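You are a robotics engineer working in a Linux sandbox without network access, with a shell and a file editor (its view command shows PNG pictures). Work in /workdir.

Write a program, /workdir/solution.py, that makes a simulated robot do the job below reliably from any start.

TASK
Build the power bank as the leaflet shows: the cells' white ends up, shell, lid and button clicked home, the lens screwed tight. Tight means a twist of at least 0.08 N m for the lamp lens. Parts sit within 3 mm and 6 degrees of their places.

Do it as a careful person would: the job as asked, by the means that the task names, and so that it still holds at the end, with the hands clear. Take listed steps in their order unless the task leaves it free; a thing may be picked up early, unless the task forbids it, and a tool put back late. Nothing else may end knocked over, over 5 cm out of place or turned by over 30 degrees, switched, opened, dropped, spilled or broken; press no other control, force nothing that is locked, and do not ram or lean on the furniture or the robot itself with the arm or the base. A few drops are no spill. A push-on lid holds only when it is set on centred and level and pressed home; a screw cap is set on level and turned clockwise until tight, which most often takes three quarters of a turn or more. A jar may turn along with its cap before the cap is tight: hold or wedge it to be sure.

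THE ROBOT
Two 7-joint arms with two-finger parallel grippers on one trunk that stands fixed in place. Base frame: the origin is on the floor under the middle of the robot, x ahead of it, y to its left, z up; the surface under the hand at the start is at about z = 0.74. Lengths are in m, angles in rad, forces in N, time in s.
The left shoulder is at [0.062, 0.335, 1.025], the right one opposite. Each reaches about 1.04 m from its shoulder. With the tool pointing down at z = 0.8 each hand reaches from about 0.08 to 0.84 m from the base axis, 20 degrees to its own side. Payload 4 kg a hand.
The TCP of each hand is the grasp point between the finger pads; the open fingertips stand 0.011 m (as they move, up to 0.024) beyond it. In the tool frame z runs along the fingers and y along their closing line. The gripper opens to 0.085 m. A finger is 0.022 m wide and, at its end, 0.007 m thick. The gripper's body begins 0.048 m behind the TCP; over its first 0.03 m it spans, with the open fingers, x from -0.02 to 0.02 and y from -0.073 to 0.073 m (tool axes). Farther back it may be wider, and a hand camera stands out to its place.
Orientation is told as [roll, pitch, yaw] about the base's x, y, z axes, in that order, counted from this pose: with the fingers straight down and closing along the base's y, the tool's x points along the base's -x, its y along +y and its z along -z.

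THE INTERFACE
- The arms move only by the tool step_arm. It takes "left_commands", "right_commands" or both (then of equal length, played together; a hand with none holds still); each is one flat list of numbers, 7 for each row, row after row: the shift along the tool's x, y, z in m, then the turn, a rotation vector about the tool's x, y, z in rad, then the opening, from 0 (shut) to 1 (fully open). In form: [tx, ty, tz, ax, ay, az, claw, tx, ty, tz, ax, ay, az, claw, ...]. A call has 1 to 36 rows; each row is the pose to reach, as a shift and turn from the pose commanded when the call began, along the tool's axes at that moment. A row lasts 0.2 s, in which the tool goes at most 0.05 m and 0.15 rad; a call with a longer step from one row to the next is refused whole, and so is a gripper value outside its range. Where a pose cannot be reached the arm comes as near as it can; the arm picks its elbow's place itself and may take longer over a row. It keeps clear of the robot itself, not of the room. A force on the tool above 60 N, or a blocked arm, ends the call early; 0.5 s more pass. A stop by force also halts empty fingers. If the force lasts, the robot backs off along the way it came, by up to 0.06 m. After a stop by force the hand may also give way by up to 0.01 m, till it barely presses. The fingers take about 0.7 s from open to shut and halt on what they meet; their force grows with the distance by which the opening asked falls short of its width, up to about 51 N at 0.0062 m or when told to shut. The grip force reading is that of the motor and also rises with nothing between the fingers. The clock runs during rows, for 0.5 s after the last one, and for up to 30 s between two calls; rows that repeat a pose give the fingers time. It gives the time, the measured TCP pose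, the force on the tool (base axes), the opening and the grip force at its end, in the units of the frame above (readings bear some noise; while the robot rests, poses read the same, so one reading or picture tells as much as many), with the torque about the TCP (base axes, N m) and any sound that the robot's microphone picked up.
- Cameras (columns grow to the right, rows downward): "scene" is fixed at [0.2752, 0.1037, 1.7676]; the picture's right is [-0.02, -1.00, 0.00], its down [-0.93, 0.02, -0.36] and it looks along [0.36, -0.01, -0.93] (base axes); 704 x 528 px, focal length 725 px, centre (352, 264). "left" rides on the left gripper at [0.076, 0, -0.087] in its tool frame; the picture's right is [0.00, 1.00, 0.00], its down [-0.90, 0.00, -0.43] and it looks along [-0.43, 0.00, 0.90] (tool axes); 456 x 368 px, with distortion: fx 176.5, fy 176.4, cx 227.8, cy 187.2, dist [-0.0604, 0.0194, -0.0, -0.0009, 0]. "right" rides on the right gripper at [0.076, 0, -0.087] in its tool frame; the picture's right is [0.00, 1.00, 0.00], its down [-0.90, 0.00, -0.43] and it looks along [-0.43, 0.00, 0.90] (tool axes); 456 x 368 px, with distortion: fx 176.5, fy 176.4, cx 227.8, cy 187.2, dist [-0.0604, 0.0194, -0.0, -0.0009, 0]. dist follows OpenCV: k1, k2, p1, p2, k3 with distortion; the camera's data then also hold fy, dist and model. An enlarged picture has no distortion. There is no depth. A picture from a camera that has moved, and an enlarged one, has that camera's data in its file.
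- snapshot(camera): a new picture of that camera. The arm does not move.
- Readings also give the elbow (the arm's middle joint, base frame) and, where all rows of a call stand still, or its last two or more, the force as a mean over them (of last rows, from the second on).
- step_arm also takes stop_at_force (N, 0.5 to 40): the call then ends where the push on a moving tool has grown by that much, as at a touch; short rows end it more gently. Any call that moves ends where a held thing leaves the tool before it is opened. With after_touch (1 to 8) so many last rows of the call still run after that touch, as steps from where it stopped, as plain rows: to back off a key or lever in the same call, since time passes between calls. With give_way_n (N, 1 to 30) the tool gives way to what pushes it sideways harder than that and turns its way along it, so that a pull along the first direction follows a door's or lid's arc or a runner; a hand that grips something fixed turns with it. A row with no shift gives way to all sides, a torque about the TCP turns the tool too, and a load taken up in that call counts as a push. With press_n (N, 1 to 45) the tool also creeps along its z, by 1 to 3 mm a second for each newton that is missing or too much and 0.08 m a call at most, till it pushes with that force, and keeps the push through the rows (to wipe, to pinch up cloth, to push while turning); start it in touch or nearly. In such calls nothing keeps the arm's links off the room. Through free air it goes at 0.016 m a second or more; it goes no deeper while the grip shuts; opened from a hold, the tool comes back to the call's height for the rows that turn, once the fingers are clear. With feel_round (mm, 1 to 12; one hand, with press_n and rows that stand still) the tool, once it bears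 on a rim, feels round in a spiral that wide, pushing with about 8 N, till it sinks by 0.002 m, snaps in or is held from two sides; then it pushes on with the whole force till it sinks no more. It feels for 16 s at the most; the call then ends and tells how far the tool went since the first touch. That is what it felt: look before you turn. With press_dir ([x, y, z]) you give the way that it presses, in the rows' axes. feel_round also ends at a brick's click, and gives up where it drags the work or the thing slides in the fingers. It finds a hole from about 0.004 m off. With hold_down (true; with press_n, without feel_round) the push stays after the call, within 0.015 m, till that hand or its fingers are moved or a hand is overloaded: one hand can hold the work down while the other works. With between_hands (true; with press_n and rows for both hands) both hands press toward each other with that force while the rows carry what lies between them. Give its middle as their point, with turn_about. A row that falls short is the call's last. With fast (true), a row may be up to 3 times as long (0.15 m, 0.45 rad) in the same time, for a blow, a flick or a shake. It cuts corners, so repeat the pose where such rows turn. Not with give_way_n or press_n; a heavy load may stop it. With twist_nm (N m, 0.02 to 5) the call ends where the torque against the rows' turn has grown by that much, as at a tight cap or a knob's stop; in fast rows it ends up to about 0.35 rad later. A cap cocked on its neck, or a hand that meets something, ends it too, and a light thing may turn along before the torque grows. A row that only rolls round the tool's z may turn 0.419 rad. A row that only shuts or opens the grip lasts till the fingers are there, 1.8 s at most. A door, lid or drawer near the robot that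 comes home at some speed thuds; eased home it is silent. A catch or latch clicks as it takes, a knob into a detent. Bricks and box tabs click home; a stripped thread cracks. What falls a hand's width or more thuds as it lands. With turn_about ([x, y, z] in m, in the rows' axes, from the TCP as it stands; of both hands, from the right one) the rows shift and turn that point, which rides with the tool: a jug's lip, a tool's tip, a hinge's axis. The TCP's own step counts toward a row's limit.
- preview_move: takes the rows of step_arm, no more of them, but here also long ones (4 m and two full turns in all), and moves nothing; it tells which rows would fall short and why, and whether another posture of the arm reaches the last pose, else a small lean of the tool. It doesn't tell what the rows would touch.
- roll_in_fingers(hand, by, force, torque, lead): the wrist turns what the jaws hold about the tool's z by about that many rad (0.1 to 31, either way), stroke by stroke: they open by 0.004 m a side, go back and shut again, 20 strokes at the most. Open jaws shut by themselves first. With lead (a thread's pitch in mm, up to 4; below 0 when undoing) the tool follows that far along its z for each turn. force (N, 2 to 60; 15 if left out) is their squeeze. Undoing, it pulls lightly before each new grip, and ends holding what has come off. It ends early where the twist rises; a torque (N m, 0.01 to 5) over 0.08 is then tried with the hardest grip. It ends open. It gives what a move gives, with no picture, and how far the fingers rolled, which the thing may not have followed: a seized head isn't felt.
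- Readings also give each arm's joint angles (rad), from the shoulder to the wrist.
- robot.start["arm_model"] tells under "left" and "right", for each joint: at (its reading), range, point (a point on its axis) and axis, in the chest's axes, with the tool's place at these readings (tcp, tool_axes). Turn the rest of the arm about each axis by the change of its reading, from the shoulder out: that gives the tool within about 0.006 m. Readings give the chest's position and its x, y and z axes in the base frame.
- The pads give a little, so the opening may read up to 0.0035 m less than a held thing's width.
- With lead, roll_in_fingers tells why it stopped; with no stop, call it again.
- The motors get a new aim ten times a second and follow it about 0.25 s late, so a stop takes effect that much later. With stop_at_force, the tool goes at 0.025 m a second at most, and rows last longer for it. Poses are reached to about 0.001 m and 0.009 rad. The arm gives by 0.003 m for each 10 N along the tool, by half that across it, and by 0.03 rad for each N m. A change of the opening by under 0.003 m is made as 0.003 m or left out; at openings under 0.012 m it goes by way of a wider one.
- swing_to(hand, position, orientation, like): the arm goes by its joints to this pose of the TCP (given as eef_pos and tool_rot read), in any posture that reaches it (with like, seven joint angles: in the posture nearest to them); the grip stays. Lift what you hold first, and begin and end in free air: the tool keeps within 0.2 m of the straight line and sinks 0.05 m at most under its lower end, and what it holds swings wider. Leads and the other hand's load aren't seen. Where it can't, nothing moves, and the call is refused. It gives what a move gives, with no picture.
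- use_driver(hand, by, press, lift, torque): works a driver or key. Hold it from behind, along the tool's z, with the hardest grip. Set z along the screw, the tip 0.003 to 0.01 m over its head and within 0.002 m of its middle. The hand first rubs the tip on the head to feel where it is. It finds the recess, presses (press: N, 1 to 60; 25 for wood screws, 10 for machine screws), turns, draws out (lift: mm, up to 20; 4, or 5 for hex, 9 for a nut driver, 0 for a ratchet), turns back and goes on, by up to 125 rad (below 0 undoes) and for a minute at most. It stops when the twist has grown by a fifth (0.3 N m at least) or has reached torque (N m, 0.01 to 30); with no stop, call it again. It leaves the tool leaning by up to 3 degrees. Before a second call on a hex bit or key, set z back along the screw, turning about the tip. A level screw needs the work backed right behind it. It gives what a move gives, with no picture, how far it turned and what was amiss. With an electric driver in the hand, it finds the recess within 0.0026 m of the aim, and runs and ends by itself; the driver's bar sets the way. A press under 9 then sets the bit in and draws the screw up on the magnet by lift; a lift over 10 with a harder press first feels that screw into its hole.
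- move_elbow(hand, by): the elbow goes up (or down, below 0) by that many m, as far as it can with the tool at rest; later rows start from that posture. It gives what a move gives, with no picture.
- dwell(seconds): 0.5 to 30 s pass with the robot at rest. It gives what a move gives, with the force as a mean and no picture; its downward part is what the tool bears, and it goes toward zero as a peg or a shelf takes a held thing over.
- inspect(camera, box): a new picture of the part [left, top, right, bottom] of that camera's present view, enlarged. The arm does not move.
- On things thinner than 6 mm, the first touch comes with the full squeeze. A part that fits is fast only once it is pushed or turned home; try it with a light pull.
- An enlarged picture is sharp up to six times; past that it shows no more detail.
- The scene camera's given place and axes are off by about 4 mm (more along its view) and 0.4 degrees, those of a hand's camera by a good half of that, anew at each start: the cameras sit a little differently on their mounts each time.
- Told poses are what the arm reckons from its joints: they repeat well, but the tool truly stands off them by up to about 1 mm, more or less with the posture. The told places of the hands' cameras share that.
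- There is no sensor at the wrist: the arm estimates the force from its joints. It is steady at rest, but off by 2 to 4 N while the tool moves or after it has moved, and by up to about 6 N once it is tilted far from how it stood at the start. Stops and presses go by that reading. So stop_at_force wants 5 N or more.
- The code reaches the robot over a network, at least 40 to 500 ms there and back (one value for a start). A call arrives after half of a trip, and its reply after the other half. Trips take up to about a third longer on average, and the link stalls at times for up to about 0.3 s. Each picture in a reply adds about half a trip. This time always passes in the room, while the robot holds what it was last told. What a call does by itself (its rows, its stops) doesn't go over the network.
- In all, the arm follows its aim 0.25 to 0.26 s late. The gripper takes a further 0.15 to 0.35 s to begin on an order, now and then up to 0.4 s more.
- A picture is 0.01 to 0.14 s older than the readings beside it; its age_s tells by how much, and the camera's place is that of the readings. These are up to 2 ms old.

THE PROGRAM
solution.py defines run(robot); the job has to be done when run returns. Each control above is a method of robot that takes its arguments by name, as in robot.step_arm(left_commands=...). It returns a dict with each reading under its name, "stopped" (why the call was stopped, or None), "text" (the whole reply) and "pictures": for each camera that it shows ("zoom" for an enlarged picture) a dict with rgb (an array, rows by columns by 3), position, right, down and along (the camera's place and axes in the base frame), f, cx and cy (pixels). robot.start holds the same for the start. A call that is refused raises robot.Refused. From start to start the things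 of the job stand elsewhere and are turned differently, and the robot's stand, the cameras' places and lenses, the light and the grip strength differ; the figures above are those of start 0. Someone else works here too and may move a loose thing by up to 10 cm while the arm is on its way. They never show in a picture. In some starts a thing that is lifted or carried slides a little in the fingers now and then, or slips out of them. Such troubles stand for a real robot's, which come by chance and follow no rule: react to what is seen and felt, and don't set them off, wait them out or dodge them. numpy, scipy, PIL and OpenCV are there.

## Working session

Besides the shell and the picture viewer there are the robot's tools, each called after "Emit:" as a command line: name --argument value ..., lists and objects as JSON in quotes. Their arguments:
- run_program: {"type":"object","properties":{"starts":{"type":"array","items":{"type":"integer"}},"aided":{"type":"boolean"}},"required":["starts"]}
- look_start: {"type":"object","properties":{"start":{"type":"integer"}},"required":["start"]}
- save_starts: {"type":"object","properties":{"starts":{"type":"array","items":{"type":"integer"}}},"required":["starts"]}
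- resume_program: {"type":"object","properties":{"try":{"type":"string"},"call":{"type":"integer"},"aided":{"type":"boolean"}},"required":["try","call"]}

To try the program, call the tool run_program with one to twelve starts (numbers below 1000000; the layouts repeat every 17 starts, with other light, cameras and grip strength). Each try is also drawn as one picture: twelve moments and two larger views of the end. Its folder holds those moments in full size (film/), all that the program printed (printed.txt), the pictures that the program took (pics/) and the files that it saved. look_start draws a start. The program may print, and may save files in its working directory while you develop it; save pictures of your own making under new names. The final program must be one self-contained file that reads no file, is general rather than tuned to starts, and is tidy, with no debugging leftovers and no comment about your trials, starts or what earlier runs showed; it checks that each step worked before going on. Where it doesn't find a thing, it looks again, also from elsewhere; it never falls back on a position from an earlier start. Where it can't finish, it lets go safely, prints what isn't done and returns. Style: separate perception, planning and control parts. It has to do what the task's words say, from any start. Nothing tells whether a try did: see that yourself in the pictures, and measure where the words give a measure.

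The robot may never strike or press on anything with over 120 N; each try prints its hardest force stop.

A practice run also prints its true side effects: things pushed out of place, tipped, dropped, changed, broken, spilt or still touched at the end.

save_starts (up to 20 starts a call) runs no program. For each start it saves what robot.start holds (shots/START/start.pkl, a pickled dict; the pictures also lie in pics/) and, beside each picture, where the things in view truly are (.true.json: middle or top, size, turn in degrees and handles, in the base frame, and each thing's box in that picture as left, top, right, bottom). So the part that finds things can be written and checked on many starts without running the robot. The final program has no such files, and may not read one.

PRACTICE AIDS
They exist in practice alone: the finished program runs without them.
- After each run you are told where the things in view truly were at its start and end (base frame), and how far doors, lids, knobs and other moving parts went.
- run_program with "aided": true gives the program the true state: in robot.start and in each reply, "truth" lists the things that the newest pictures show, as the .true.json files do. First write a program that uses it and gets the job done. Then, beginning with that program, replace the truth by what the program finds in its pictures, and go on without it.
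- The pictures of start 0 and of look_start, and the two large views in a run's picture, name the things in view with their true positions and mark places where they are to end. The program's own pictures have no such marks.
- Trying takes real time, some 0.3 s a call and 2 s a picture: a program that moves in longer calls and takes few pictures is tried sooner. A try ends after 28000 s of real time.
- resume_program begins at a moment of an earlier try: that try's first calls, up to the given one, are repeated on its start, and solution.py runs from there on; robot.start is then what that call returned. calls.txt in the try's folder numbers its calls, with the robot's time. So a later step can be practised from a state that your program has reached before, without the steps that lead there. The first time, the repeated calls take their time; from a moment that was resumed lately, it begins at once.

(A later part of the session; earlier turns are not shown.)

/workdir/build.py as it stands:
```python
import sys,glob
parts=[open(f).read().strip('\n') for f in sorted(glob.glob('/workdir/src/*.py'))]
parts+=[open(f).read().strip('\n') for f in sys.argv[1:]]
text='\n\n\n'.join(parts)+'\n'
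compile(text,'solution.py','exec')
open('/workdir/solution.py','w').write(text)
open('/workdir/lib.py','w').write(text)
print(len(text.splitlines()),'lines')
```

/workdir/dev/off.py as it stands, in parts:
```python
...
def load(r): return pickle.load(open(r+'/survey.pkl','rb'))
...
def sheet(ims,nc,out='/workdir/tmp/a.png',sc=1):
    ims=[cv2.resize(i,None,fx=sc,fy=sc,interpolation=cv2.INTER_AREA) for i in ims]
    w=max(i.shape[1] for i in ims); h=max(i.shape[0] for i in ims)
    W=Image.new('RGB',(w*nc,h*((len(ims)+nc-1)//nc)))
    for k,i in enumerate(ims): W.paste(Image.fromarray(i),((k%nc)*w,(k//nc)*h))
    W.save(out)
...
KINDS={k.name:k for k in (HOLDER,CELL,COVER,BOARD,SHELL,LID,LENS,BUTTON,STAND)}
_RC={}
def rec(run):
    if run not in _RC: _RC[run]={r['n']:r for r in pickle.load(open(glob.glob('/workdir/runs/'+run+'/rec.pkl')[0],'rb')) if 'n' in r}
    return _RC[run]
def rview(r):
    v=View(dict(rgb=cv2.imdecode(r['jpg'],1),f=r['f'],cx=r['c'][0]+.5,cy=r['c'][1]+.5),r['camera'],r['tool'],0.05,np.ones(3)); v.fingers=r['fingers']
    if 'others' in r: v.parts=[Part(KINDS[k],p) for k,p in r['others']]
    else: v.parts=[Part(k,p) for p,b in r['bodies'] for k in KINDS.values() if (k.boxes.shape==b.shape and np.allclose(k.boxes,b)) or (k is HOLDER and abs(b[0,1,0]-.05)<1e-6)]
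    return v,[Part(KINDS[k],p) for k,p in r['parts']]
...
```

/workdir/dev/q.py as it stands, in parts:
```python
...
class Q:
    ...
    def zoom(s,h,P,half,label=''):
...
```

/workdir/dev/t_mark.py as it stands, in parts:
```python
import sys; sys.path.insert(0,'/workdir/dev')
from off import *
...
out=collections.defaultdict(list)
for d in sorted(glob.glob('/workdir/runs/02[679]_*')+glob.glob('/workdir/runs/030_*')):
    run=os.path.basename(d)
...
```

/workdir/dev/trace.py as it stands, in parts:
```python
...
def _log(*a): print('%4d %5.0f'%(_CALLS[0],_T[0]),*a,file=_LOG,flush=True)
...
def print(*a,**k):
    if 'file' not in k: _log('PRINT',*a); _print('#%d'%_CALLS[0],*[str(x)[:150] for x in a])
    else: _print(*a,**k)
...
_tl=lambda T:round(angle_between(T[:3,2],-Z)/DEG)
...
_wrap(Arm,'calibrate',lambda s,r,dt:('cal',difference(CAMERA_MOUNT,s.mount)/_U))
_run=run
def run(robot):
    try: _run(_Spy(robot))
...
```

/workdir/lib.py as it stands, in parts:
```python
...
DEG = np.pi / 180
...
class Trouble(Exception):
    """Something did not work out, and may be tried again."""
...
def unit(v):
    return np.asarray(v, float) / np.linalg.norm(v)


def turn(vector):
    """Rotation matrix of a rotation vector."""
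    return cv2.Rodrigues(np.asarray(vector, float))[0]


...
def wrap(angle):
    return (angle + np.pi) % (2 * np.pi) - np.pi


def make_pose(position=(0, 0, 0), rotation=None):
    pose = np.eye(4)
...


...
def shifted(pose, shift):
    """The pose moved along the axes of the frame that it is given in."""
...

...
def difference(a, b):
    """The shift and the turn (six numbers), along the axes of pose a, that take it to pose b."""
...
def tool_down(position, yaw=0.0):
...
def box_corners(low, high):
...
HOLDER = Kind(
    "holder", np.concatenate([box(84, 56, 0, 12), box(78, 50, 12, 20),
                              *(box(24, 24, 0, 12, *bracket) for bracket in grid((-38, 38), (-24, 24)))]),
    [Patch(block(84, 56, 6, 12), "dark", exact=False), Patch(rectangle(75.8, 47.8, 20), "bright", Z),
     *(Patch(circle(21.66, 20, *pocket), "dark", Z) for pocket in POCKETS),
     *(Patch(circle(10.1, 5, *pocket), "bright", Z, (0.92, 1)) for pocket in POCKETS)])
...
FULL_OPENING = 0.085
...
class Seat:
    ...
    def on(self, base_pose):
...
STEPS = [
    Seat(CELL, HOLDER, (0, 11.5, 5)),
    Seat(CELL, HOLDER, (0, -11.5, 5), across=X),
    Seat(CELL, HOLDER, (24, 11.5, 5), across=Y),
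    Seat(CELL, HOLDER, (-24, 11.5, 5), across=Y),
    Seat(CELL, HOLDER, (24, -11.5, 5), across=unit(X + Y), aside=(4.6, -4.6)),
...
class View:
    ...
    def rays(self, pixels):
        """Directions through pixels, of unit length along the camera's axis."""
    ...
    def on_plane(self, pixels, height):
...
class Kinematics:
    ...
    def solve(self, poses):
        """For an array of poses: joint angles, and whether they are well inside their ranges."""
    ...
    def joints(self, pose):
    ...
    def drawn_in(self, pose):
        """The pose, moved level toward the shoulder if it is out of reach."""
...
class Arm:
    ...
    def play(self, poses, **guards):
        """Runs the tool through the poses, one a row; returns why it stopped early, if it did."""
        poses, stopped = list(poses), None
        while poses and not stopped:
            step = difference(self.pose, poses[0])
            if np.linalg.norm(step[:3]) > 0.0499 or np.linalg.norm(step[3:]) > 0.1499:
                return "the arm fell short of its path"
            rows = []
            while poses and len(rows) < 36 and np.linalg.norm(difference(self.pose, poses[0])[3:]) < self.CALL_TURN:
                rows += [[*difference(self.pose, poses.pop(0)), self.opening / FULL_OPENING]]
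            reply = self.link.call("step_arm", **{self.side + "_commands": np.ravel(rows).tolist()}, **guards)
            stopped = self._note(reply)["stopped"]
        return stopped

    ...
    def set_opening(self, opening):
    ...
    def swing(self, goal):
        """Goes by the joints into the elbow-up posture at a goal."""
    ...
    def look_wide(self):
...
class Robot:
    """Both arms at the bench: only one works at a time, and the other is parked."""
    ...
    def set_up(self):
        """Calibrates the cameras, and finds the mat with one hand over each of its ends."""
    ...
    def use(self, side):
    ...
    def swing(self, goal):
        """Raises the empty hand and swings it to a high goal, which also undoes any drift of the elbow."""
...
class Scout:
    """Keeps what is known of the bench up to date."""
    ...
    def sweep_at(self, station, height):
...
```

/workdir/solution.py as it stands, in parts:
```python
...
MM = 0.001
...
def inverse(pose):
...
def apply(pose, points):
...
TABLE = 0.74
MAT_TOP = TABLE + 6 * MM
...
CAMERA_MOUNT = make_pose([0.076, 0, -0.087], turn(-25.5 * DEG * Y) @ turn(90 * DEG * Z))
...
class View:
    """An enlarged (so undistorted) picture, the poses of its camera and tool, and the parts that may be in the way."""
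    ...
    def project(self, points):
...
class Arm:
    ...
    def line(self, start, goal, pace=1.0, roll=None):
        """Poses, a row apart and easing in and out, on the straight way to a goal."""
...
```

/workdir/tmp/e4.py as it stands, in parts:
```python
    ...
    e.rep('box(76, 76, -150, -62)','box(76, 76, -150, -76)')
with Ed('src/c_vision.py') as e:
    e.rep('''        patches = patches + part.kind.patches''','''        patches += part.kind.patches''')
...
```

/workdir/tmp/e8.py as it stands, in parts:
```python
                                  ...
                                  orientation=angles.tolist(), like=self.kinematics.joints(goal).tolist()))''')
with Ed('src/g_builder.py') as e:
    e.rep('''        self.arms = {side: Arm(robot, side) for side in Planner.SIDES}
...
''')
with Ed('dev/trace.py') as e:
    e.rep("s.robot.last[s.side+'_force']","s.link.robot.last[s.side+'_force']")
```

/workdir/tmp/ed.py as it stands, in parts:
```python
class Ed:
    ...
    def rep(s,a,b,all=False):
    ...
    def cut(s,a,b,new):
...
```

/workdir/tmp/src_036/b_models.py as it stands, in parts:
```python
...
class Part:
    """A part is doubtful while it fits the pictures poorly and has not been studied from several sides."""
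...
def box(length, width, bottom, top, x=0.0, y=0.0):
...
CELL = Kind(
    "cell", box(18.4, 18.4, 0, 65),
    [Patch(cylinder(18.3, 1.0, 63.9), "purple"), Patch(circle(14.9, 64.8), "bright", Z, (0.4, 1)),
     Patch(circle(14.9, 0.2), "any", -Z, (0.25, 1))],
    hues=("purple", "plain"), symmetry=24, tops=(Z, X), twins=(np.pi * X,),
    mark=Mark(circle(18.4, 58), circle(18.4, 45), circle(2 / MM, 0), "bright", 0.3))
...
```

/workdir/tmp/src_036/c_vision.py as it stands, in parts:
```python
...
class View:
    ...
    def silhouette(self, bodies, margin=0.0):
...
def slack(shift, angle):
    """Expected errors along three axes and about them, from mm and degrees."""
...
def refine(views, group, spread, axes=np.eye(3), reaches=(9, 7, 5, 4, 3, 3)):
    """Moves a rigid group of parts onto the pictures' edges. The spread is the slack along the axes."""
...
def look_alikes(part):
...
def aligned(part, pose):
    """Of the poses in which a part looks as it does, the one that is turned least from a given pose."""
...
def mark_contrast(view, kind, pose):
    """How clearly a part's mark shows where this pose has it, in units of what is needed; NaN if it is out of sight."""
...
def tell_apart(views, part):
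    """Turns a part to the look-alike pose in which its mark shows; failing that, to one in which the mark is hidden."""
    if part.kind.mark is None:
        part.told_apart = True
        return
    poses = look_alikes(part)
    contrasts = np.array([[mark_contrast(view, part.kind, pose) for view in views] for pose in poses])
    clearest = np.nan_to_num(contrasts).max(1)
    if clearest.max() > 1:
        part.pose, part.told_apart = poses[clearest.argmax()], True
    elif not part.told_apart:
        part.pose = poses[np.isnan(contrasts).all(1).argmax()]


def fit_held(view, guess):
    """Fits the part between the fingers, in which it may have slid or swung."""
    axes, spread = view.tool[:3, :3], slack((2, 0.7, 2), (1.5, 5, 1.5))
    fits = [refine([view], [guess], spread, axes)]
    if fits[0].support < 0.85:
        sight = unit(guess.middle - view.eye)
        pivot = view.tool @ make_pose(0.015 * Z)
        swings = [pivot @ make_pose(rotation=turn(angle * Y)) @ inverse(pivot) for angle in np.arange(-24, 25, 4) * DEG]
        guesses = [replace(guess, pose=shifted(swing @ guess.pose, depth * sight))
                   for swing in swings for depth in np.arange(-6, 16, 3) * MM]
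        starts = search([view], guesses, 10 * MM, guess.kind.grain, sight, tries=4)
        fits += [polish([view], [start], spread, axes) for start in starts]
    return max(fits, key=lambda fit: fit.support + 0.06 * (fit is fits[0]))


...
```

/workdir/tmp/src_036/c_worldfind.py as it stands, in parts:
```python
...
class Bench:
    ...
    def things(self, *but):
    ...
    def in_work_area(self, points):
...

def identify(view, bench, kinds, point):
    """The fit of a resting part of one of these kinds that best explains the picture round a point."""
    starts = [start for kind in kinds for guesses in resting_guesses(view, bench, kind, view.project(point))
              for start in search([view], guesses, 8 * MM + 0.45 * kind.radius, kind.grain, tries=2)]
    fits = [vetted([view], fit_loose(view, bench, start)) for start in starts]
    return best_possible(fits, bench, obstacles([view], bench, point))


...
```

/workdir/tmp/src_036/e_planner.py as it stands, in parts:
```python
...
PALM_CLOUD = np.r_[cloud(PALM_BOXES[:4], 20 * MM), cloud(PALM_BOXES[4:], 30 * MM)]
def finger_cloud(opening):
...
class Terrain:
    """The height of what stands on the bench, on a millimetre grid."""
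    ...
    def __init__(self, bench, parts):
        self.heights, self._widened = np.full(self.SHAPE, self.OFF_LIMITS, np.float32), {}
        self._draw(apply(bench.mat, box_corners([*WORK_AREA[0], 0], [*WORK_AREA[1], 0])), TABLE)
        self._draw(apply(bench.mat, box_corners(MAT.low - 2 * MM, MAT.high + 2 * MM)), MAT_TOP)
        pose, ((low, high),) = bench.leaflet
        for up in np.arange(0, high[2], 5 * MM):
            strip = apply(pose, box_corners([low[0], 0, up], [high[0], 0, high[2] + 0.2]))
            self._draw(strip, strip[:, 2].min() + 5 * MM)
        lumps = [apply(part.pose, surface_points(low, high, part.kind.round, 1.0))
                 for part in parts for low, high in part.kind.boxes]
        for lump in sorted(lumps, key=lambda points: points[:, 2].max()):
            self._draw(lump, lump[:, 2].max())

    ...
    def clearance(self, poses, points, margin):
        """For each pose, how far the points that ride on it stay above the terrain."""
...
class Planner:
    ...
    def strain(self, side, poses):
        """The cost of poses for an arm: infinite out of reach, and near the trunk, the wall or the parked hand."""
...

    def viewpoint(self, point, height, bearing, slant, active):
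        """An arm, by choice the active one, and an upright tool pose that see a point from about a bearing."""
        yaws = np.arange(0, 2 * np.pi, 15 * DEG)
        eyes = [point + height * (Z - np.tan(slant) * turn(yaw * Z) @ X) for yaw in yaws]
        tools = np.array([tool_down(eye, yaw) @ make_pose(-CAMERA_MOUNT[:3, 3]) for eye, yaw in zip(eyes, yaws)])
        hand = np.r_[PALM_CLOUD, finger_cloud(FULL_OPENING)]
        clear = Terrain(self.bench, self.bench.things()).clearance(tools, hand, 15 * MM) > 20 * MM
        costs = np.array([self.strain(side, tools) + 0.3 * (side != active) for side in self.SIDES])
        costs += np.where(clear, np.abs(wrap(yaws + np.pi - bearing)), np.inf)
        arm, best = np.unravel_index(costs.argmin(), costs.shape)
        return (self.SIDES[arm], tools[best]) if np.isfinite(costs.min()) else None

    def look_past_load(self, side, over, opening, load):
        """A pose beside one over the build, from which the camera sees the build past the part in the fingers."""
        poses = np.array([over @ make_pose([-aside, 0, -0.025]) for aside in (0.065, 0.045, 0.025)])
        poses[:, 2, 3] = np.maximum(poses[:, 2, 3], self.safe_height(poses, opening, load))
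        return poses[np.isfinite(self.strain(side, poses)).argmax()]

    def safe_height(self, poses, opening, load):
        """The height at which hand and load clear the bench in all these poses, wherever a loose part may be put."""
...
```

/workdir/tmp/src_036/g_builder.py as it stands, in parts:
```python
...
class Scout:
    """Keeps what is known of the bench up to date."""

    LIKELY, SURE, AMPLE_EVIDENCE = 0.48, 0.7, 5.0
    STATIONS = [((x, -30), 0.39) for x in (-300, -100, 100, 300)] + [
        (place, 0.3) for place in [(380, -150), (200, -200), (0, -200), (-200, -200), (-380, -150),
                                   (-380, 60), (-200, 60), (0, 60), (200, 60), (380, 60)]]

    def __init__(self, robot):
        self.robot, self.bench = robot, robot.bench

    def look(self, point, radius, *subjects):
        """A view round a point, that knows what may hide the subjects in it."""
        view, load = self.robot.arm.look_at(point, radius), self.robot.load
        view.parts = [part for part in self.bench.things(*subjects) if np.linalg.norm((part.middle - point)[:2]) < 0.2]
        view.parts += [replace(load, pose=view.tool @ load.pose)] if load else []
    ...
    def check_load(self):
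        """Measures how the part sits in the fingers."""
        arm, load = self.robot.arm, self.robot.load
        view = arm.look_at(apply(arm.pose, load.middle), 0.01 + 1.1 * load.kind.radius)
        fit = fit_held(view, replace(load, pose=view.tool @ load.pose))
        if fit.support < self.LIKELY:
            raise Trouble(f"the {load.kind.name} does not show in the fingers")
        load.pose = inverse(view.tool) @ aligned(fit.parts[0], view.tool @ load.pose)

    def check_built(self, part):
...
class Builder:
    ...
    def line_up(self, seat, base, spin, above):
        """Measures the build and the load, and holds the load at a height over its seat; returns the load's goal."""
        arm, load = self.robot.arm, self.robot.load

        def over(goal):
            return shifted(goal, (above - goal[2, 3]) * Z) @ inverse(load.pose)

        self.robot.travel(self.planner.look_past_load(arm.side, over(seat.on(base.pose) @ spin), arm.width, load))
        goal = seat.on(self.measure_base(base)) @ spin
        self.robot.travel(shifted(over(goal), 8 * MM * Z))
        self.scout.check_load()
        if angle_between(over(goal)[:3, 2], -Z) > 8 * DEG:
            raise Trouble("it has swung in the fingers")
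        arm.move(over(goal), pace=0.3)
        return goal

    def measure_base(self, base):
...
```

```bash
cd /workdir && python3 - <<'E'
import json,glob,numpy as np,collections
seen=collections.defaultdict(list)
for d in sorted(glob.glob('shots/*')):
    ts={}
    for f in glob.glob(d+'/pics/*.true.json'):
        t=json.load(open(f)); t=t if isinstance(t,list) else t.get('things',t)
        for x in t: ts[x['name'],tuple(np.round(x.get('centre') or x.get('middle') or x.get('top'),3))]=x
    mat=[k[1] for k in ts if 'green' in k[0]][0]
    for (n,c),x in ts.items():
        if c[1]-mat[1]>.45: seen[n,tuple(np.round((np.array(c)-[mat[0],mat[1],0])*1e3).astype(int)//5*5)].append((d[6:],x.get('size'),x.get('turn')))
    print(d[6:],mat[:2],end='; ')
print()
for k,v in seen.items(): print(k,len(v),v[0])
E
python3 - <<'E'
import json,glob,numpy as np
from PIL import Image
c=[]
for f in glob.glob('/workdir/runs/036_*/pics/*zoom.json'):
    j=json.load(open(f))
    if j['position'][1]>.45 and j['f']<260: c.append((round(j['position'][1],2),round(j['position'][0],2),round(j['position'][2],2),round(j['f']),f[19:-10],np.round(j['along'],1).tolist()))
for x in sorted(c)[::-1][:8]: print(x)
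E
```

```text
0 (np.float64(0.66), np.float64(0.13)); 1 (np.float64(0.66), np.float64(0.08)); 10 (np.float64(0.61), np.float64(0.03)); 11 (np.float64(0.66), np.float64(0.08)); 12 (np.float64(0.66), np.float64(0.08)); 13 (np.float64(0.61), np.float64(0.08)); 14 (np.float64(0.66), np.float64(0.13)); 15 (np.float64(0.61), np.float64(0.03)); 16 (np.float64(0.61), np.float64(0.03)); 2 (np.float64(0.61), np.float64(-0.07)); 3 (np.float64(0.61), np.float64(0.13)); 4 (np.float64(0.66), np.float64(-0.02)); 5 (np.float64(0.61), np.float64(0.13)); 6 (np.float64(0.66), np.float64(0.08)); 7 (np.float64(0.66), np.float64(-0.02)); 8 (np.float64(0.66), np.float64(0.08)); 9 (np.float64(0.61), np.float64(0.08)); 
('white plug', (np.int64(-235), np.int64(585), np.int64(750))) 1 ('7', [0.016, 0.01, 0.047], None)
('mini computer', (np.int64(-120), np.int64(615), np.int64(770))) 1 ('7', [0.08, 0.1, 0.056], None)
```

```bash
cd /workdir && cat > dev/left.py <<'E'


# ---- harness: pictures of the table's left part
def run(robot):
    r = Robot(robot); r.set_up()
    import pickle
    out = []
    for side, xy, yaw in (("left", (0.5, 0.55), 90), ("left", (0.42, 0.72), 90), ("left", (0.55, 0.55), -90), ("left", (0.5, 0.5), 0), ("left", (0.35, 0.4), 180)):
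        arm = r.use(side); arm.swing(tool_down([*xy, 1.08], yaw * DEG)); arm.set_opening(FULL_OPENING)
        v = arm.look_wide(); out.append((v.rgb.astype(np.uint8), v.focal, v.centre, v.camera))
        print(robot.snapshot(camera="left").get("truth"))
    pickle.dump((r.bench.mat, out), open("left.pkl", "wb"))
E
python3 build.py dev/left.py
```

```text
2189 lines
```

Emit:
run_program --starts '[2]' --aided true

```text
start 2: the program ran to its end; ended at 57 s after 30 calls; force stops 0; side effects: none; picture: runs/037_start2/film.png
truly, at the start (base frame, m): lithium cell middle [0.428, 0.212, 0.749], turned -91.0 degrees; lithium cell middle [0.51, -0.149, 0.778], turned 161.0 degrees; lithium cell middle [0.484, 0.054, 0.778], turned 152.0 degrees; lithium cell middle [0.75, 0.042, 0.778], turned 120.0 degrees; lithium cell middle [0.621, 0.121, 0.778], turned -26.0 degrees; lithium cell middle [0.632, 0.228, 0.778], turned -99.0 degrees; contact cover middle [0.707, -0.049, 0.755], turned -39.0 degrees; charging board middle [0.685, -0.23, 0.759], turned -90.0 degrees; power bank shell middle [0.611, -0.283, 0.774], turned 96.0 degrees; power bank lid middle [0.629, -0.403, 0.756], turned -37.0 degrees; power button middle [0.48, -0.301, 0.753], turned 157.0 degrees; lamp lens middle [0.531, -0.078, 0.755], turned 40.0 degrees; cell holder middle [0.595, -0.07, 0.756], turned -90.0 degrees; green work mat middle [0.61, -0.07, 0.747], turned -90.0 degrees
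truly, at the end (base frame, m): lithium cell middle [0.428, 0.212, 0.749], turned -91.0 degrees; lithium cell middle [0.51, -0.149, 0.778], turned 161.0 degrees; lithium cell middle [0.484, 0.054, 0.778], turned 152.0 degrees; lithium cell middle [0.75, 0.042, 0.778], turned 120.0 degrees; lithium cell middle [0.621, 0.121, 0.778], turned -26.0 degrees; lithium cell middle [0.632, 0.228, 0.778], turned -99.0 degrees; contact cover middle [0.707, -0.049, 0.755], turned -39.0 degrees; charging board middle [0.685, -0.23, 0.759], turned -90.0 degrees; power bank shell middle [0.611, -0.283, 0.774], turned 96.0 degrees; power bank lid middle [0.629, -0.403, 0.756], turned -37.0 degrees; power button middle [0.48, -0.301, 0.753], turned 157.0 degrees; lamp lens middle [0.531, -0.078, 0.755], turned 40.0 degrees; white plug middle [0.377, 0.519, 0.751], turned -90.0 degrees; mini computer middle [0.492, 0.547, 0.774], turned -90.0 degrees; white lead middle [0.283, 0.565, 0.749]; white plug middle [0.377, 0.611, 0.751], turned -90.0 degrees
0.283, 0.565, 0.749], 'corners': [[0.243, 0.599, 0.748], [0.243, 0.532, 0.748], [0.356, 0.519, 0.751], [0.356, 0.611, 0.751]], 'top_z': 0.751}]
[{'name': 'lithium cell', 'centre': [0.428, 0.212, 0.749], 'size': [0.018, 0.018, 0.065], 'yaw': -91.0, 'tilt': 90, 'foot_top_z': [0.736, 0.762]}, {'name': 'lithium cell', 'centre': [0.51, -0.149, 0.778], 'size': [0.018, 0.018, 0.065], 'yaw': 161.0, 'tilt': 0, 'foot_top_z': [0.746, 0.811]}, {'name': 'lithium cell', 'centre': [0.484, 0.054, 0.778], 'size': [0.018, 0.018, 0.065], 'yaw': 152.0, 'tilt': 0, 'foot_top_z': [0.746, 0.811]}, {'name': 'lithium cell', 'centre': [0.75, 0.042, 0.778], 'size': [0.018, 0.018, 0.065], 'yaw': 120.0, 'tilt': 0, 'foot_top_z': [0.746, 0.811]}, {'name': 'lithium cell',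 'centre': [0.621, 0.121, 0.778], 'size': [0.018, 0.018, 0.065], 'yaw': -26.0, 'tilt': 0, 'foot_top_z': [0.746, 0.811]}, {'name': 'lithium cell', 'centre': [0.632, 0.228, 0.778], 'size': [0.018, 0.018, 0.065], 'yaw': -99.0, 'tilt': 0, 'foot_top_z': [0.746, 0.811]}, {'name': 'contact cover', 'centre': [0.707, -0.049, 0.755], 'size': [0.077, 0.049, 0.018], 'yaw': -39.0, 'tilt': 0, 'foot_top_z': [0.746, 0.764]}, {'name': 'charging board', 'centre': [0.685, -0.23, 0.759], 'size': [0.07, 0.042, 0.011], 'yaw': -90.0, 'tilt': 0, 'foot_top_z': [0.754, 0.765]}, {'name': 'power bank shell', 'centre': [0.611, -0.283, 0.774], 'size': [0.084, 0.056, 0.074], 'yaw': 96.0, 'tilt': 90, 'foot_top_z': [0.746, 0.802]}, {'name': 'power bank lid', 'centre': [0.629, -0.403, 0.756], 'size': [0.084, 0.056, 0.021], 'yaw': -37.0, 'tilt': 8, 'foot_top_z': [0.739, 0.773]}, {'name': 'power button', 'centre': [0.48, -0.301, 0.753], 'size': [0.014, 0.014, 0.015], 'yaw': 157.0, 'tilt': 0, 'foot_top_z': [0.746, 0.761]}, {'name': 'lamp lens', 'centre': [0.531, -0.078, 0.755], 'size': [0.028, 0.028, 0.019], 'yaw': 40.0, 'tilt': 0, 'foot_top_z': [0.746, 0.765]}, {'name': 'white plug', 'centre': [0.377, 0.519, 0.751], 'size': [0.016, 0.01, 0.047], 'yaw': -90.0, 'tilt': 90, 'foot_top_z': [0.746, 0.756]}, {'name': 'mini computer', 'centre': [0.492, 0.547, 0.774], 'size': [0.08, 0.1, 0.056], 'yaw': -90.0, 'tilt': 0, 'foot_top_z': [0.746, 0.802]}, {'name': 'white lead', 'centre': [0.283, 0.565, 0.749], 'corners': [[0.243, 0.599, 0.748], [0.243, 0.532, 0.748], [0.356, 0.519, 0.751], [0.356, 0.611, 0.751]], 'top_z': 0.751}, {'name': 'white plug', 'centre': [0.377, 0.611, 0.751], 'size': [0.016, 0.01, 0.047], 'yaw': -90.0, 'tilt': 90, 'foot_top_z': [0.746, 0.756]}]
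```

```bash
cd /workdir && cp tmp/solution_plain_036.py solution.py && python3 - <<'E'
import sys; sys.path.insert(0,'/workdir/dev')
from off import *
mat,out=pickle.load(open('runs/037_start2/left.pkl','rb'))
ims=[]
def top(rgb,f,c,cam,z=TABLE):
    v=View(dict(rgb=rgb,f=f,cx=c[0]+.5,cy=c[1]+.5),cam,cam@inverse(CAMERA_MOUNT),.085,np.ones(3))
    xs=np.arange(-1200,-200,2); ys=np.arange(460,-560,-2)
    P=apply(mat,np.stack([*np.meshgrid(xs,ys),np.full((len(ys),len(xs)),(z-MAT_TOP)*1e3)],-1)*MM)
    px=v.project(P).astype('f4'); im=cv2.remap(rgb,px,None,cv2.INTER_LINEAR)
    for x in range(-1200,-200,100): cv2.line(im,((x+1200)//2,0),((x+1200)//2,8),(255,255,0)); cv2.putText(im,str(x),((x+1200)//2-12,20),0,.3,(255,255,0))
    for y in range(400,-560,-100): cv2.line(im,(0,(460-y)//2),(8,(460-y)//2),(255,255,0)); cv2.putText(im,str(y),(10,(460-y)//2+3),0,.3,(255,255,0))
    return im
sheet([top(*o) for o in out[:3]]+[o[0] for o in out[:3]],3)
E
```

```text
(no output)
```

View /workdir/tmp/a.png

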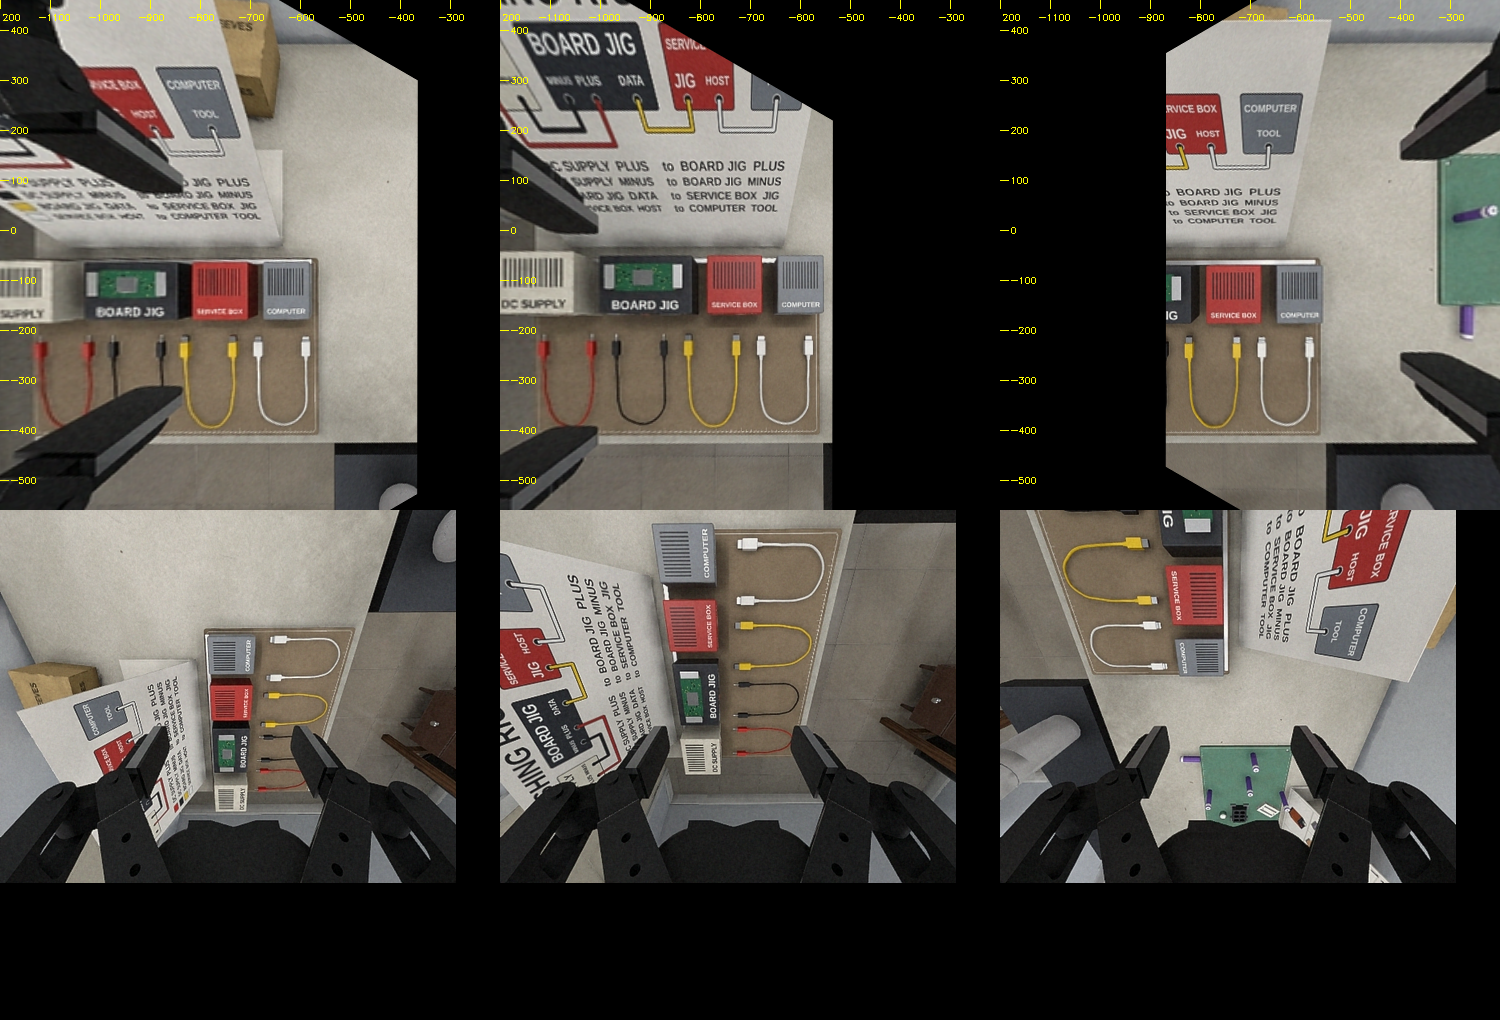

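```bash
cd /workdir
python3 - <<'E'
import sys; sys.path.insert(0,'/workdir/dev')
from off import *
mat,out=pickle.load(open('runs/037_start2/left.pkl','rb'))
V=[View(dict(rgb=rgb,f=f,cx=c[0]+.5,cy=c[1]+.5),cam,cam@inverse(CAMERA_MOUNT),.085,np.ones(3)) for rgb,f,c,cam in out]
def tri(*obs):
    A=np.zeros((3,3)); b=np.zeros(3)
    for k,px in obs:
        d=unit(V[k].rays(px)); M=np.eye(3)-np.outer(d,d); A+=M; b+=M@V[k].eye
    return apply(inverse(mat),np.linalg.solve(A,b))*1e3
print('top corner',tri((0,(17,201)),(2,(409,171))))
print('foot corner',apply(inverse(mat),V[0].on_plane((197,149),TABLE))*1e3,apply(inverse(mat),V[0].on_plane((119,150),TABLE))*1e3)
print('carton',apply(inverse(mat),V[0].on_plane((97,168),TABLE))*1e3, apply(inverse(mat),V[0].on_plane((45,153),TABLE+.08))*1e3)
sheet([cv2.resize(out[k][0],None,fx=1.5,fy=1.5) for k in (3,4)],2)
E
grep -n "WORK_AREA\|in_work_area\|SIDE_WALL\|bench.leaflet\|OFF_LIMITS" src/*.py dev/*.py | cut -c1-150
```

```text
top corner [-634.36  119.03  257.88]
foot corner [-636.01  -35.44   -6.  ] [-637.79  159.78   -6.  ]
carton [-684.65  230.26   -6.  ] [-625.75  261.54   74.  ]
src/b_models.py:216:WORK_AREA = np.array([[-545, -440], [585, 340]]) * MM
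src/b_models.py:217:SIDE_WALL = 610 * MM
src/c_worldfind.py:96:        return SIDE_WALL - apply(inverse(self.mat), points)[..., 0]
src/c_worldfind.py:98:    def in_work_area(self, points):
src/c_worldfind.py:100:        return ((local > WORK_AREA[0]) & (local < WORK_AREA[1])).all(-1)
src/c_worldfind.py:167:    usable = steep & bench.in_work_area(floor) & ~view.silhouette([view.fingers, bench.leaflet])
src/e_planner.py:16:    CORNER, SHAPE, OFF_LIMITS = np.array([-0.1, -0.9]), (1300, 1800), 2.0
src/e_planner.py:19:        self.heights, self._widened = np.full(self.SHAPE, self.OFF_LIMITS, np.float32), {}
src/e_planner.py:20:        self._draw(apply(bench.mat, box_corners([*WORK_AREA[0], 0], [*WORK_AREA[1], 0])), TABLE)
src/e_planner.py:22:        pose, ((low, high),) = bench.leaflet
src/e_planner.py:285:        terrain.heights[(terrain.heights < tallest) | (terrain.heights == Terrain.OFF_LIMITS)] = tallest
```

View /workdir/tmp/a.png

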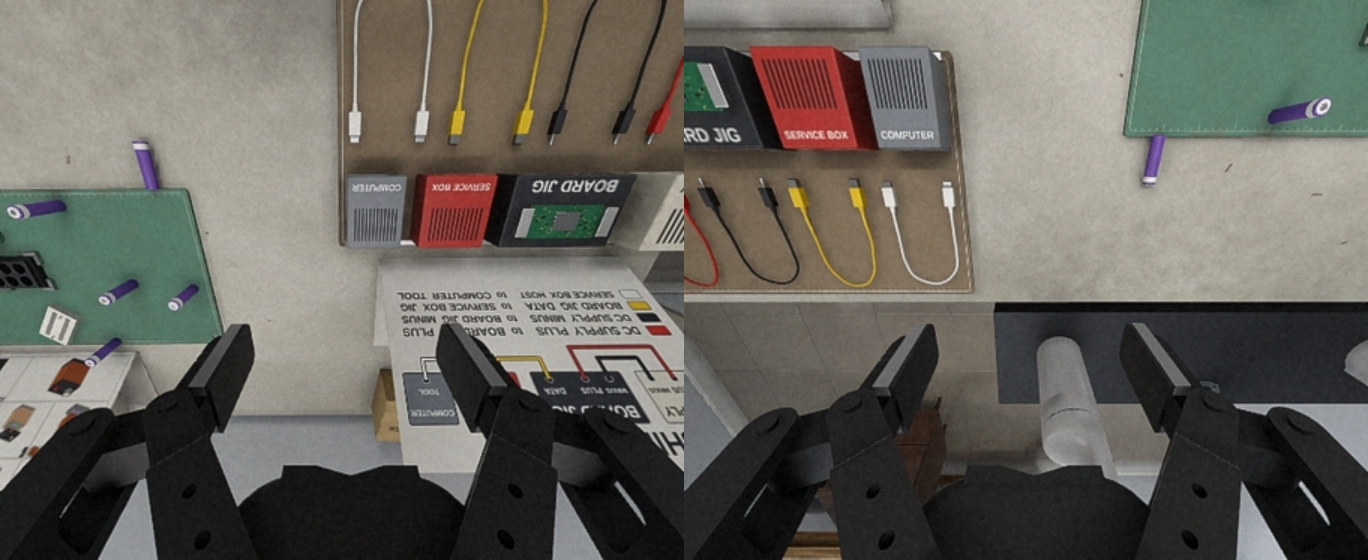

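```bash
cd /workdir/tmp && python3 - <<'E'
from ed import Ed
with Ed('src/b_models.py') as e:
    e.rep('''WORK_AREA = np.array([[-545, -440], [585, 340]]) * MM
''','''WORK_AREA = np.array([[-700, -440], [585, 340]]) * MM
NEXT_WORKPLACE = np.r_[box(400, 360, -6, 15, -763, -231), box(400, 115, -6, 60, -773, -116),
                       box(400, 80, -6, 140, -833, 2), box(400, 130, -6, 265, -833, 105),
                       box(400, 210, -6, 100, -820, 275)]
''')
with Ed('src/c_worldfind.py') as e:
    e.rep('''    usable = steep & bench.in_work_area(floor) & ~view.silhouette([view.fingers, bench.leaflet])
''','''    usable = steep & bench.in_work_area(floor) & ~view.silhouette([view.fingers, bench.leaflet])
    usable &= ~view.silhouette([(bench.mat, NEXT_WORKPLACE)], 8 * MM)
''')
with Ed('src/e_planner.py') as e:
    e.rep('''                 for part in parts for low, high in part.kind.boxes]
''','''                 for part in parts for low, high in part.kind.boxes]
        lumps += [apply(bench.mat, box_corners(low, high)) for low, high in NEXT_WORKPLACE]
''')
    e.cut('''    def viewpoint(self''','''    def look_past_load''','''    def viewpoint(self, point, height, bearing, slant, active):
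        """An arm, by choice the active one, and an upright tool pose that see a point from about a bearing.

        What is out of reach for that is seen at a greater slant.
        """
        yaws = np.arange(0, 2 * np.pi, 15 * DEG)
        terrain, hand = Terrain(self.bench, self.bench.things()), np.r_[PALM_CLOUD, finger_cloud(FULL_OPENING)]
        for slope in np.tan(np.arange(slant, 46 * DEG, 15 * DEG)):
            tools = np.array([tool_down(point + height * (Z - slope * turn(yaw * Z) @ X), yaw) for yaw in yaws])
            tools = tools @ make_pose(-CAMERA_MOUNT[:3, 3])
            costs = np.array([self.strain(side, tools) + 0.3 * (side != active) for side in self.SIDES])
            clear = terrain.clearance(tools, hand, 15 * MM) > 20 * MM
            costs += np.where(clear, np.abs(wrap(yaws + np.pi - bearing)), np.inf)
            if np.isfinite(costs).any():
                arm, best = np.unravel_index(costs.argmin(), costs.shape)
                return self.SIDES[arm], tools[best]
        return None

''')
with Ed('src/c_vision.py') as e:
    e.rep('''    poses = look_alikes(part)
    contrasts = np.array([[mark_contrast(view, part.kind, pose) for view in views] for pose in poses])
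''','''    poses, refitted = look_alikes(part), [refine([view], [part], slack(2, 2)).parts[0] for view in views]
    contrasts = np.transpose([[mark_contrast(view, part.kind, pose) for pose in look_alikes(seen)]
                              for view, seen in zip(views, refitted)])
''')
    e.rep('''def fit_held(view, guess):''','''def wrong_way_round(view, part):
    """Whether a part's mark shows just where it should not."""
    return part.kind.mark is not None and mark_contrast(view, part.kind, part.pose) < -0.5


def fit_held(view, guess):''')
with Ed('src/g_builder.py') as e:
    e.rep('''                                   (-380, 60), (-200, 60), (0, 60), (200, 60), (380, 60)]]
''','''                                   (-380, 60), (-200, 60), (0, 60), (200, 60), (380, 60),
                                   (460, 210), (460, -30), (440, -290), (150, -290),
                                   (-150, -290), (-430, -290), (-490, -30), (-490, 210)]]
''')
    e.rep('''        """Measures how the part sits in the fingers."""''','''        """Measures how the part sits in the fingers, and checks which way round it is."""''')
    e.rep('''        load.pose = inverse(view.tool) @ aligned(fit.parts[0], view.tool @ load.pose)
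''','''        seen = Part(load.kind, aligned(fit.parts[0], view.tool @ load.pose))
        load.pose, load.told_apart = inverse(view.tool) @ seen.pose, load.told_apart and not wrong_way_round(view, seen)
''')
    e.rep('''            raise Trouble("it has swung in the fingers")
''','''            raise Trouble("it has swung in the fingers")
        if not load.told_apart:
            raise Trouble("it is held the wrong way round")
''')
E
cd /workdir && python3 - <<'E'
s=open('dev/trace.py').read()
if 'MISS' not in s:
    s=s.replace("_run=run\n","""_travel=Robot.travel
def travel(self,goal):
    a=self.arm; p0,q0=a.pose,a.joints
    try: return _travel(self,goal)
    except Trouble as t:
        _log('MISS',a.side,str(t)[:60],'goal',goal[:3,3]*1e3,'t%d'%_tl(goal),'miss',difference(a.pose,a.kinematics.drawn_in(goal))/_U,'q0',q0,'q',a.joints,'ik',a.kinematics.joints(goal),repr(a.link.robot.last.get('text',''))[:300]); _REC.append(dict(miss=goal,start=p0,q0=q0,q=a.joints,end=a.pose,side=a.side)); raise
Robot.travel=travel
_run=run
""")
    open('dev/trace.py','w').write(s)
E
python3 build.py dev/trace.py; awk 'length>120' src/*.py
cat > dev/t_tell.py <<'E'
# old (unrefined) against new tell_apart on recorded views, also with the pose put off by up to 2.5 mm
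import sys; sys.path.insert(0,'/workdir/dev')
from off import *
import off,os,collections
rng=np.random.default_rng(0); C=collections.defaultdict(collections.Counter)
def old(views,part):
    poses=look_alikes(part); c=np.nan_to_num([[mark_contrast(v,part.kind,p) for v in views] for p in poses]).max(1)
    return c.argmax() if c.max()>1 else -1
def new(views,part):
    q=replace(part); tell_apart(views,q)
    return int(np.argmin([np.abs(q.pose-p).max() for p in look_alikes(part)])) if q.told_apart else -1
for d in sorted(glob.glob('/workdir/runs/029_*')+glob.glob('/workdir/runs/030_*')):
    run=os.path.basename(d)
    for n,r in rec(run).items():
        if r['tag']=='identify' and r['parts'] and KINDS[r['parts'][0][0]].mark is not None:
            v,ps=rview(r); p=ps[0]
            if p.kind is CELL and n%4: continue
            if refine([v],[p],slack(1,1),reaches=(3,3,3)).support<.6: continue
            a=old([v],p); b=new([v],p)
            C[p.kind.name]['same' if a==b else 'lost' if b<0 else 'gained' if a<0 else 'DIFFERENT']+=1
            if a!=b: print(run,n,p.kind.name,a,b)
            if a>=0:
                q=replace(p,pose=shifted(p.pose,rng.uniform(-2.5,2.5,3)*MM))
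                for nm,f in(('old',old),('new',new)):
                    c=f([v],q); C[p.kind.name][nm+(' ok' if c==a else ' none' if c<0 else ' WRONG')]+=1
    off._RC.clear()
for k,c in C.items(): print(k,sorted(c.items()))
E
time python3 dev/t_tell.py
```

```text
2292 lines
#0 cell [('new none', 2), ('new ok', 78), ('old WRONG', 1), ('old none', 16), ('old ok', 63), ('same', 105)]
#0 shell [('new ok', 42), ('old WRONG', 2), ('old none', 2), ('old ok', 38), ('same', 96)]
#0 button [('new none', 9), ('new ok', 56), ('old none', 49), ('old ok', 16), ('same', 77)]
#0 board [('new ok', 65), ('old WRONG', 15), ('old none', 17), ('old ok', 33), ('same', 67)]
real	0m28.244s
user	0m27.415s
sys	0m0.732s
```

```bash
cd /workdir
cat > dev/five.py <<'E'


# ---- harness: resumes with five cells seated
def _survey(self):
    H = self.bench.mat @ make_pose(-0.015 * Y)
    self.bench.built = [Part(HOLDER, H)] + [Part(s.kind, s.on(H)) for s in STEPS[:5]]
    for station in self.STATIONS[:4]:
        self.sweep_at(*station)
Scout.survey = _survey
E
python3 build.py dev/trace.py dev/five.py; awk '$2>700 && $2<900' runs/036_start136/calls.txt | tr '\n' ';' | sed 's/ s / /g; s/step_arm/S/g; s/inspect/I/g; s/\.[0-9]//g'
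```

```text
2301 lines
341 701 S;342 701 I;343 702 I;344 706 S;345 708 S;346 708 I;347 713 S;348 714 S;349 714 I;350 716 S;351 725 swing_to;352 728 S;353 729 S;354 729 I;355 730 I;356 735 S;357 736 S;358 737 I;359 739 S;360 741 S;361 741 I;362 744 S;363 745 S;364 745 I;365 747 S;366 750 swing_to;367 752 S;368 754 S;369 754 I;370 757 S;371 758 S;372 759 I;373 762 S;374 763 S;375 763 I;376 764 I;377 770 S;378 772 S;379 772 I;380 772 I;381 780 S;382 782 S;383 782 I;384 784 S;385 793 swing_to;386 797 S;387 798 S;388 798 I;389 802 S;390 803 S;391 803 I;392 805 S;393 807 S;394 808 S;395 812 swing_to;396 815 S;397 816 S;398 817 I;399 817 I;400 823 S;401 824 S;402 825 I;403 829 S;404 831 S;405 831 I;406 831 I;407 836 S;408 845 swing_to;409 847 S;410 849 S;411 849 I;412 849 I;413 855 S;414 857 S;415 857 I;416 860 S;417 861 S;418 861 I;419 864 S;420 865 S;421 866 I;422 867 S;423 870 swing_to;424 873 S;425 874 S;426 874 I;427 877 S;428 879 S;429 879 I;430 882 S;431 883 S;432 883 I;433 884 I;434 890 S;435 891 S;436 891 I;437 892 I;
```

Emit:
resume_program --try "036_start136" --call 366 --aided true

```text
start 136: the program ran to its end; ended at 751 s after 0 calls; force stops 0; side effects: none; picture: runs/038_start136/film.png
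truly, at the start (base frame, m): lithium cell middle [0.587, 0.458, 0.778], turned -87.0 degrees; lithium cell middle [0.518, -0.009, 0.778], turned -137.0 degrees; lithium cell middle [0.522, 0.434, 0.778], turned 77.0 degrees; lithium cell middle [0.616, 0.251, 0.778], turned -112.0 degrees; lithium cell middle [0.742, 0.118, 0.778], turned -96.0 degrees; lithium cell middle [0.694, 0.437, 0.778], turned 158.0 degrees; contact cover middle [0.74, 0.315, 0.755], turned -104.0 degrees; charging board middle [0.735, -0.03, 0.759], turned -90.0 degrees; power bank shell middle [0.615, -0.035, 0.783], turned -94.0 degrees; power bank lid middle [0.758, -0.204, 0.756], turned 164.0 degrees; power button middle [0.523, -0.179, 0.753], turned -148.0 degrees; lamp lens middle [0.644, -0.192, 0.755], turned -164.0 degrees; cell holder middle [0.645, 0.13, 0.756], turned -90.0 degrees; green work mat middle [0.66, 0.13, 0.747], turned -90.0 degrees
truly, at the end (base frame, m): lithium cell middle [0.657, 0.105, 0.783], turned 169.0 degrees; lithium cell middle [0.634, 0.129, 0.783], turned -107.0 degrees; lithium cell middle [0.721, 0.733, 0.749], turned 65.0 degrees; lithium cell middle [0.657, 0.13, 0.783], turned -125.0 degrees; lithium cell middle [0.657, 0.153, 0.783], turned 160.0 degrees; lithium cell middle [0.633, 0.105, 0.783], turned -173.0 degrees; contact cover middle [0.74, 0.315, 0.755], turned -104.0 degrees; charging board middle [0.735, -0.03, 0.759], turned -90.0 degrees; power bank shell middle [0.615, -0.035, 0.783], turned -94.0 degrees; power bank lid middle [0.758, -0.204, 0.756], turned 164.0 degrees; power button middle [0.523, -0.179, 0.753], turned -148.0 degrees; lamp lens middle [0.644, -0.192, 0.755], turned -164.0 degrees; white plug middle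 [0.427, 0.719, 0.751], turned -90.0 degrees; mini computer middle [0.542, 0.747, 0.774], turned -90.0 degrees; white lead middle [0.333, 0.765, 0.749]
Traceback (most recent call last):
  File "solution.py", line 2290, in run
    try: _run(_Spy(robot))
         ~~~~^^^^^^^^^^^^^
  File "solution.py", line 2188, in run
    robot, builder = Robot(robot), None
                     ~~~~~^^^^^^^
  File "solution.py", line 1675, in __init__
    self.arms = {side: Arm(self.link, side) for side in Planner.SIDES}
                       ~~~^^^^^^^^^^^^^^^^^
  File "solution.py", line 1547, in __init__
    self.lens = link.start["pictures"][side]
                ~~~~~~~~~~~~~~~~~~~~~~^^^^^^
KeyError: 'left'

calls 0 sim 0 cpu 1 elbow-wall 9.61
```

```bash
cd /workdir && cat >> dev/five.py <<'E'
_run5 = run
def run(robot):
    robot.start["pictures"] = {side: robot.snapshot(camera=side)["pictures"][side] for side in ("left", "right")}
    _run5(robot)
E
python3 build.py dev/trace.py dev/five.py
```

```text
2305 lines
```

Emit:
resume_program --try "036_start136" --call 366 --aided true

```text
start 136: the program ran to its end; ended at 1611 s after 382 calls; force stops 0; side effects: none; picture: runs/039_start136/film.png
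truly, at the start (base frame, m): lithium cell middle [0.587, 0.458, 0.778], turned -87.0 degrees; lithium cell middle [0.518, -0.009, 0.778], turned -137.0 degrees; lithium cell middle [0.522, 0.434, 0.778], turned 77.0 degrees; lithium cell middle [0.616, 0.251, 0.778], turned -112.0 degrees; lithium cell middle [0.742, 0.118, 0.778], turned -96.0 degrees; lithium cell middle [0.694, 0.437, 0.778], turned 158.0 degrees; contact cover middle [0.74, 0.315, 0.755], turned -104.0 degrees; charging board middle [0.735, -0.03, 0.759], turned -90.0 degrees; power bank shell middle [0.615, -0.035, 0.783], turned -94.0 degrees; power bank lid middle [0.758, -0.204, 0.756], turned 164.0 degrees; power button middle [0.523, -0.179, 0.753], turned -148.0 degrees; lamp lens middle [0.644, -0.192, 0.755], turned -164.0 degrees; cell holder middle [0.645, 0.13, 0.756], turned -90.0 degrees; green work mat middle [0.66, 0.13, 0.747], turned -90.0 degrees
truly, at the end (base frame, m): lithium cell middle [0.634, 0.154, 0.783], turned 4.0 degrees; contact cover middle [0.646, 0.13, 0.818], turned 90.0 degrees; power bank shell middle [0.646, 0.13, 0.795], turned -90.0 degrees; power bank lid middle [0.646, 0.13, 0.838], turned -90.0 degrees; power button middle [0.646, 0.103, 0.844], turned -90.0 degrees; lamp lens middle [0.646, 0.153, 0.852], turned -177.0 degrees; white plug middle [0.427, 0.719, 0.751], turned -90.0 degrees; mini computer middle [0.542, 0.747, 0.774], turned -90.0 degrees; white lead middle [0.333, 0.765, 0.749]; white plug middle [0.427, 0.811, 0.751], turned -90.0 degrees
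#97 cell: stopped in row 28 (left hand): the held thing left the tool; the commanded pose is now the measured one
calls 380 sim 1611 cpu 105 elbow-wall 0.15
```

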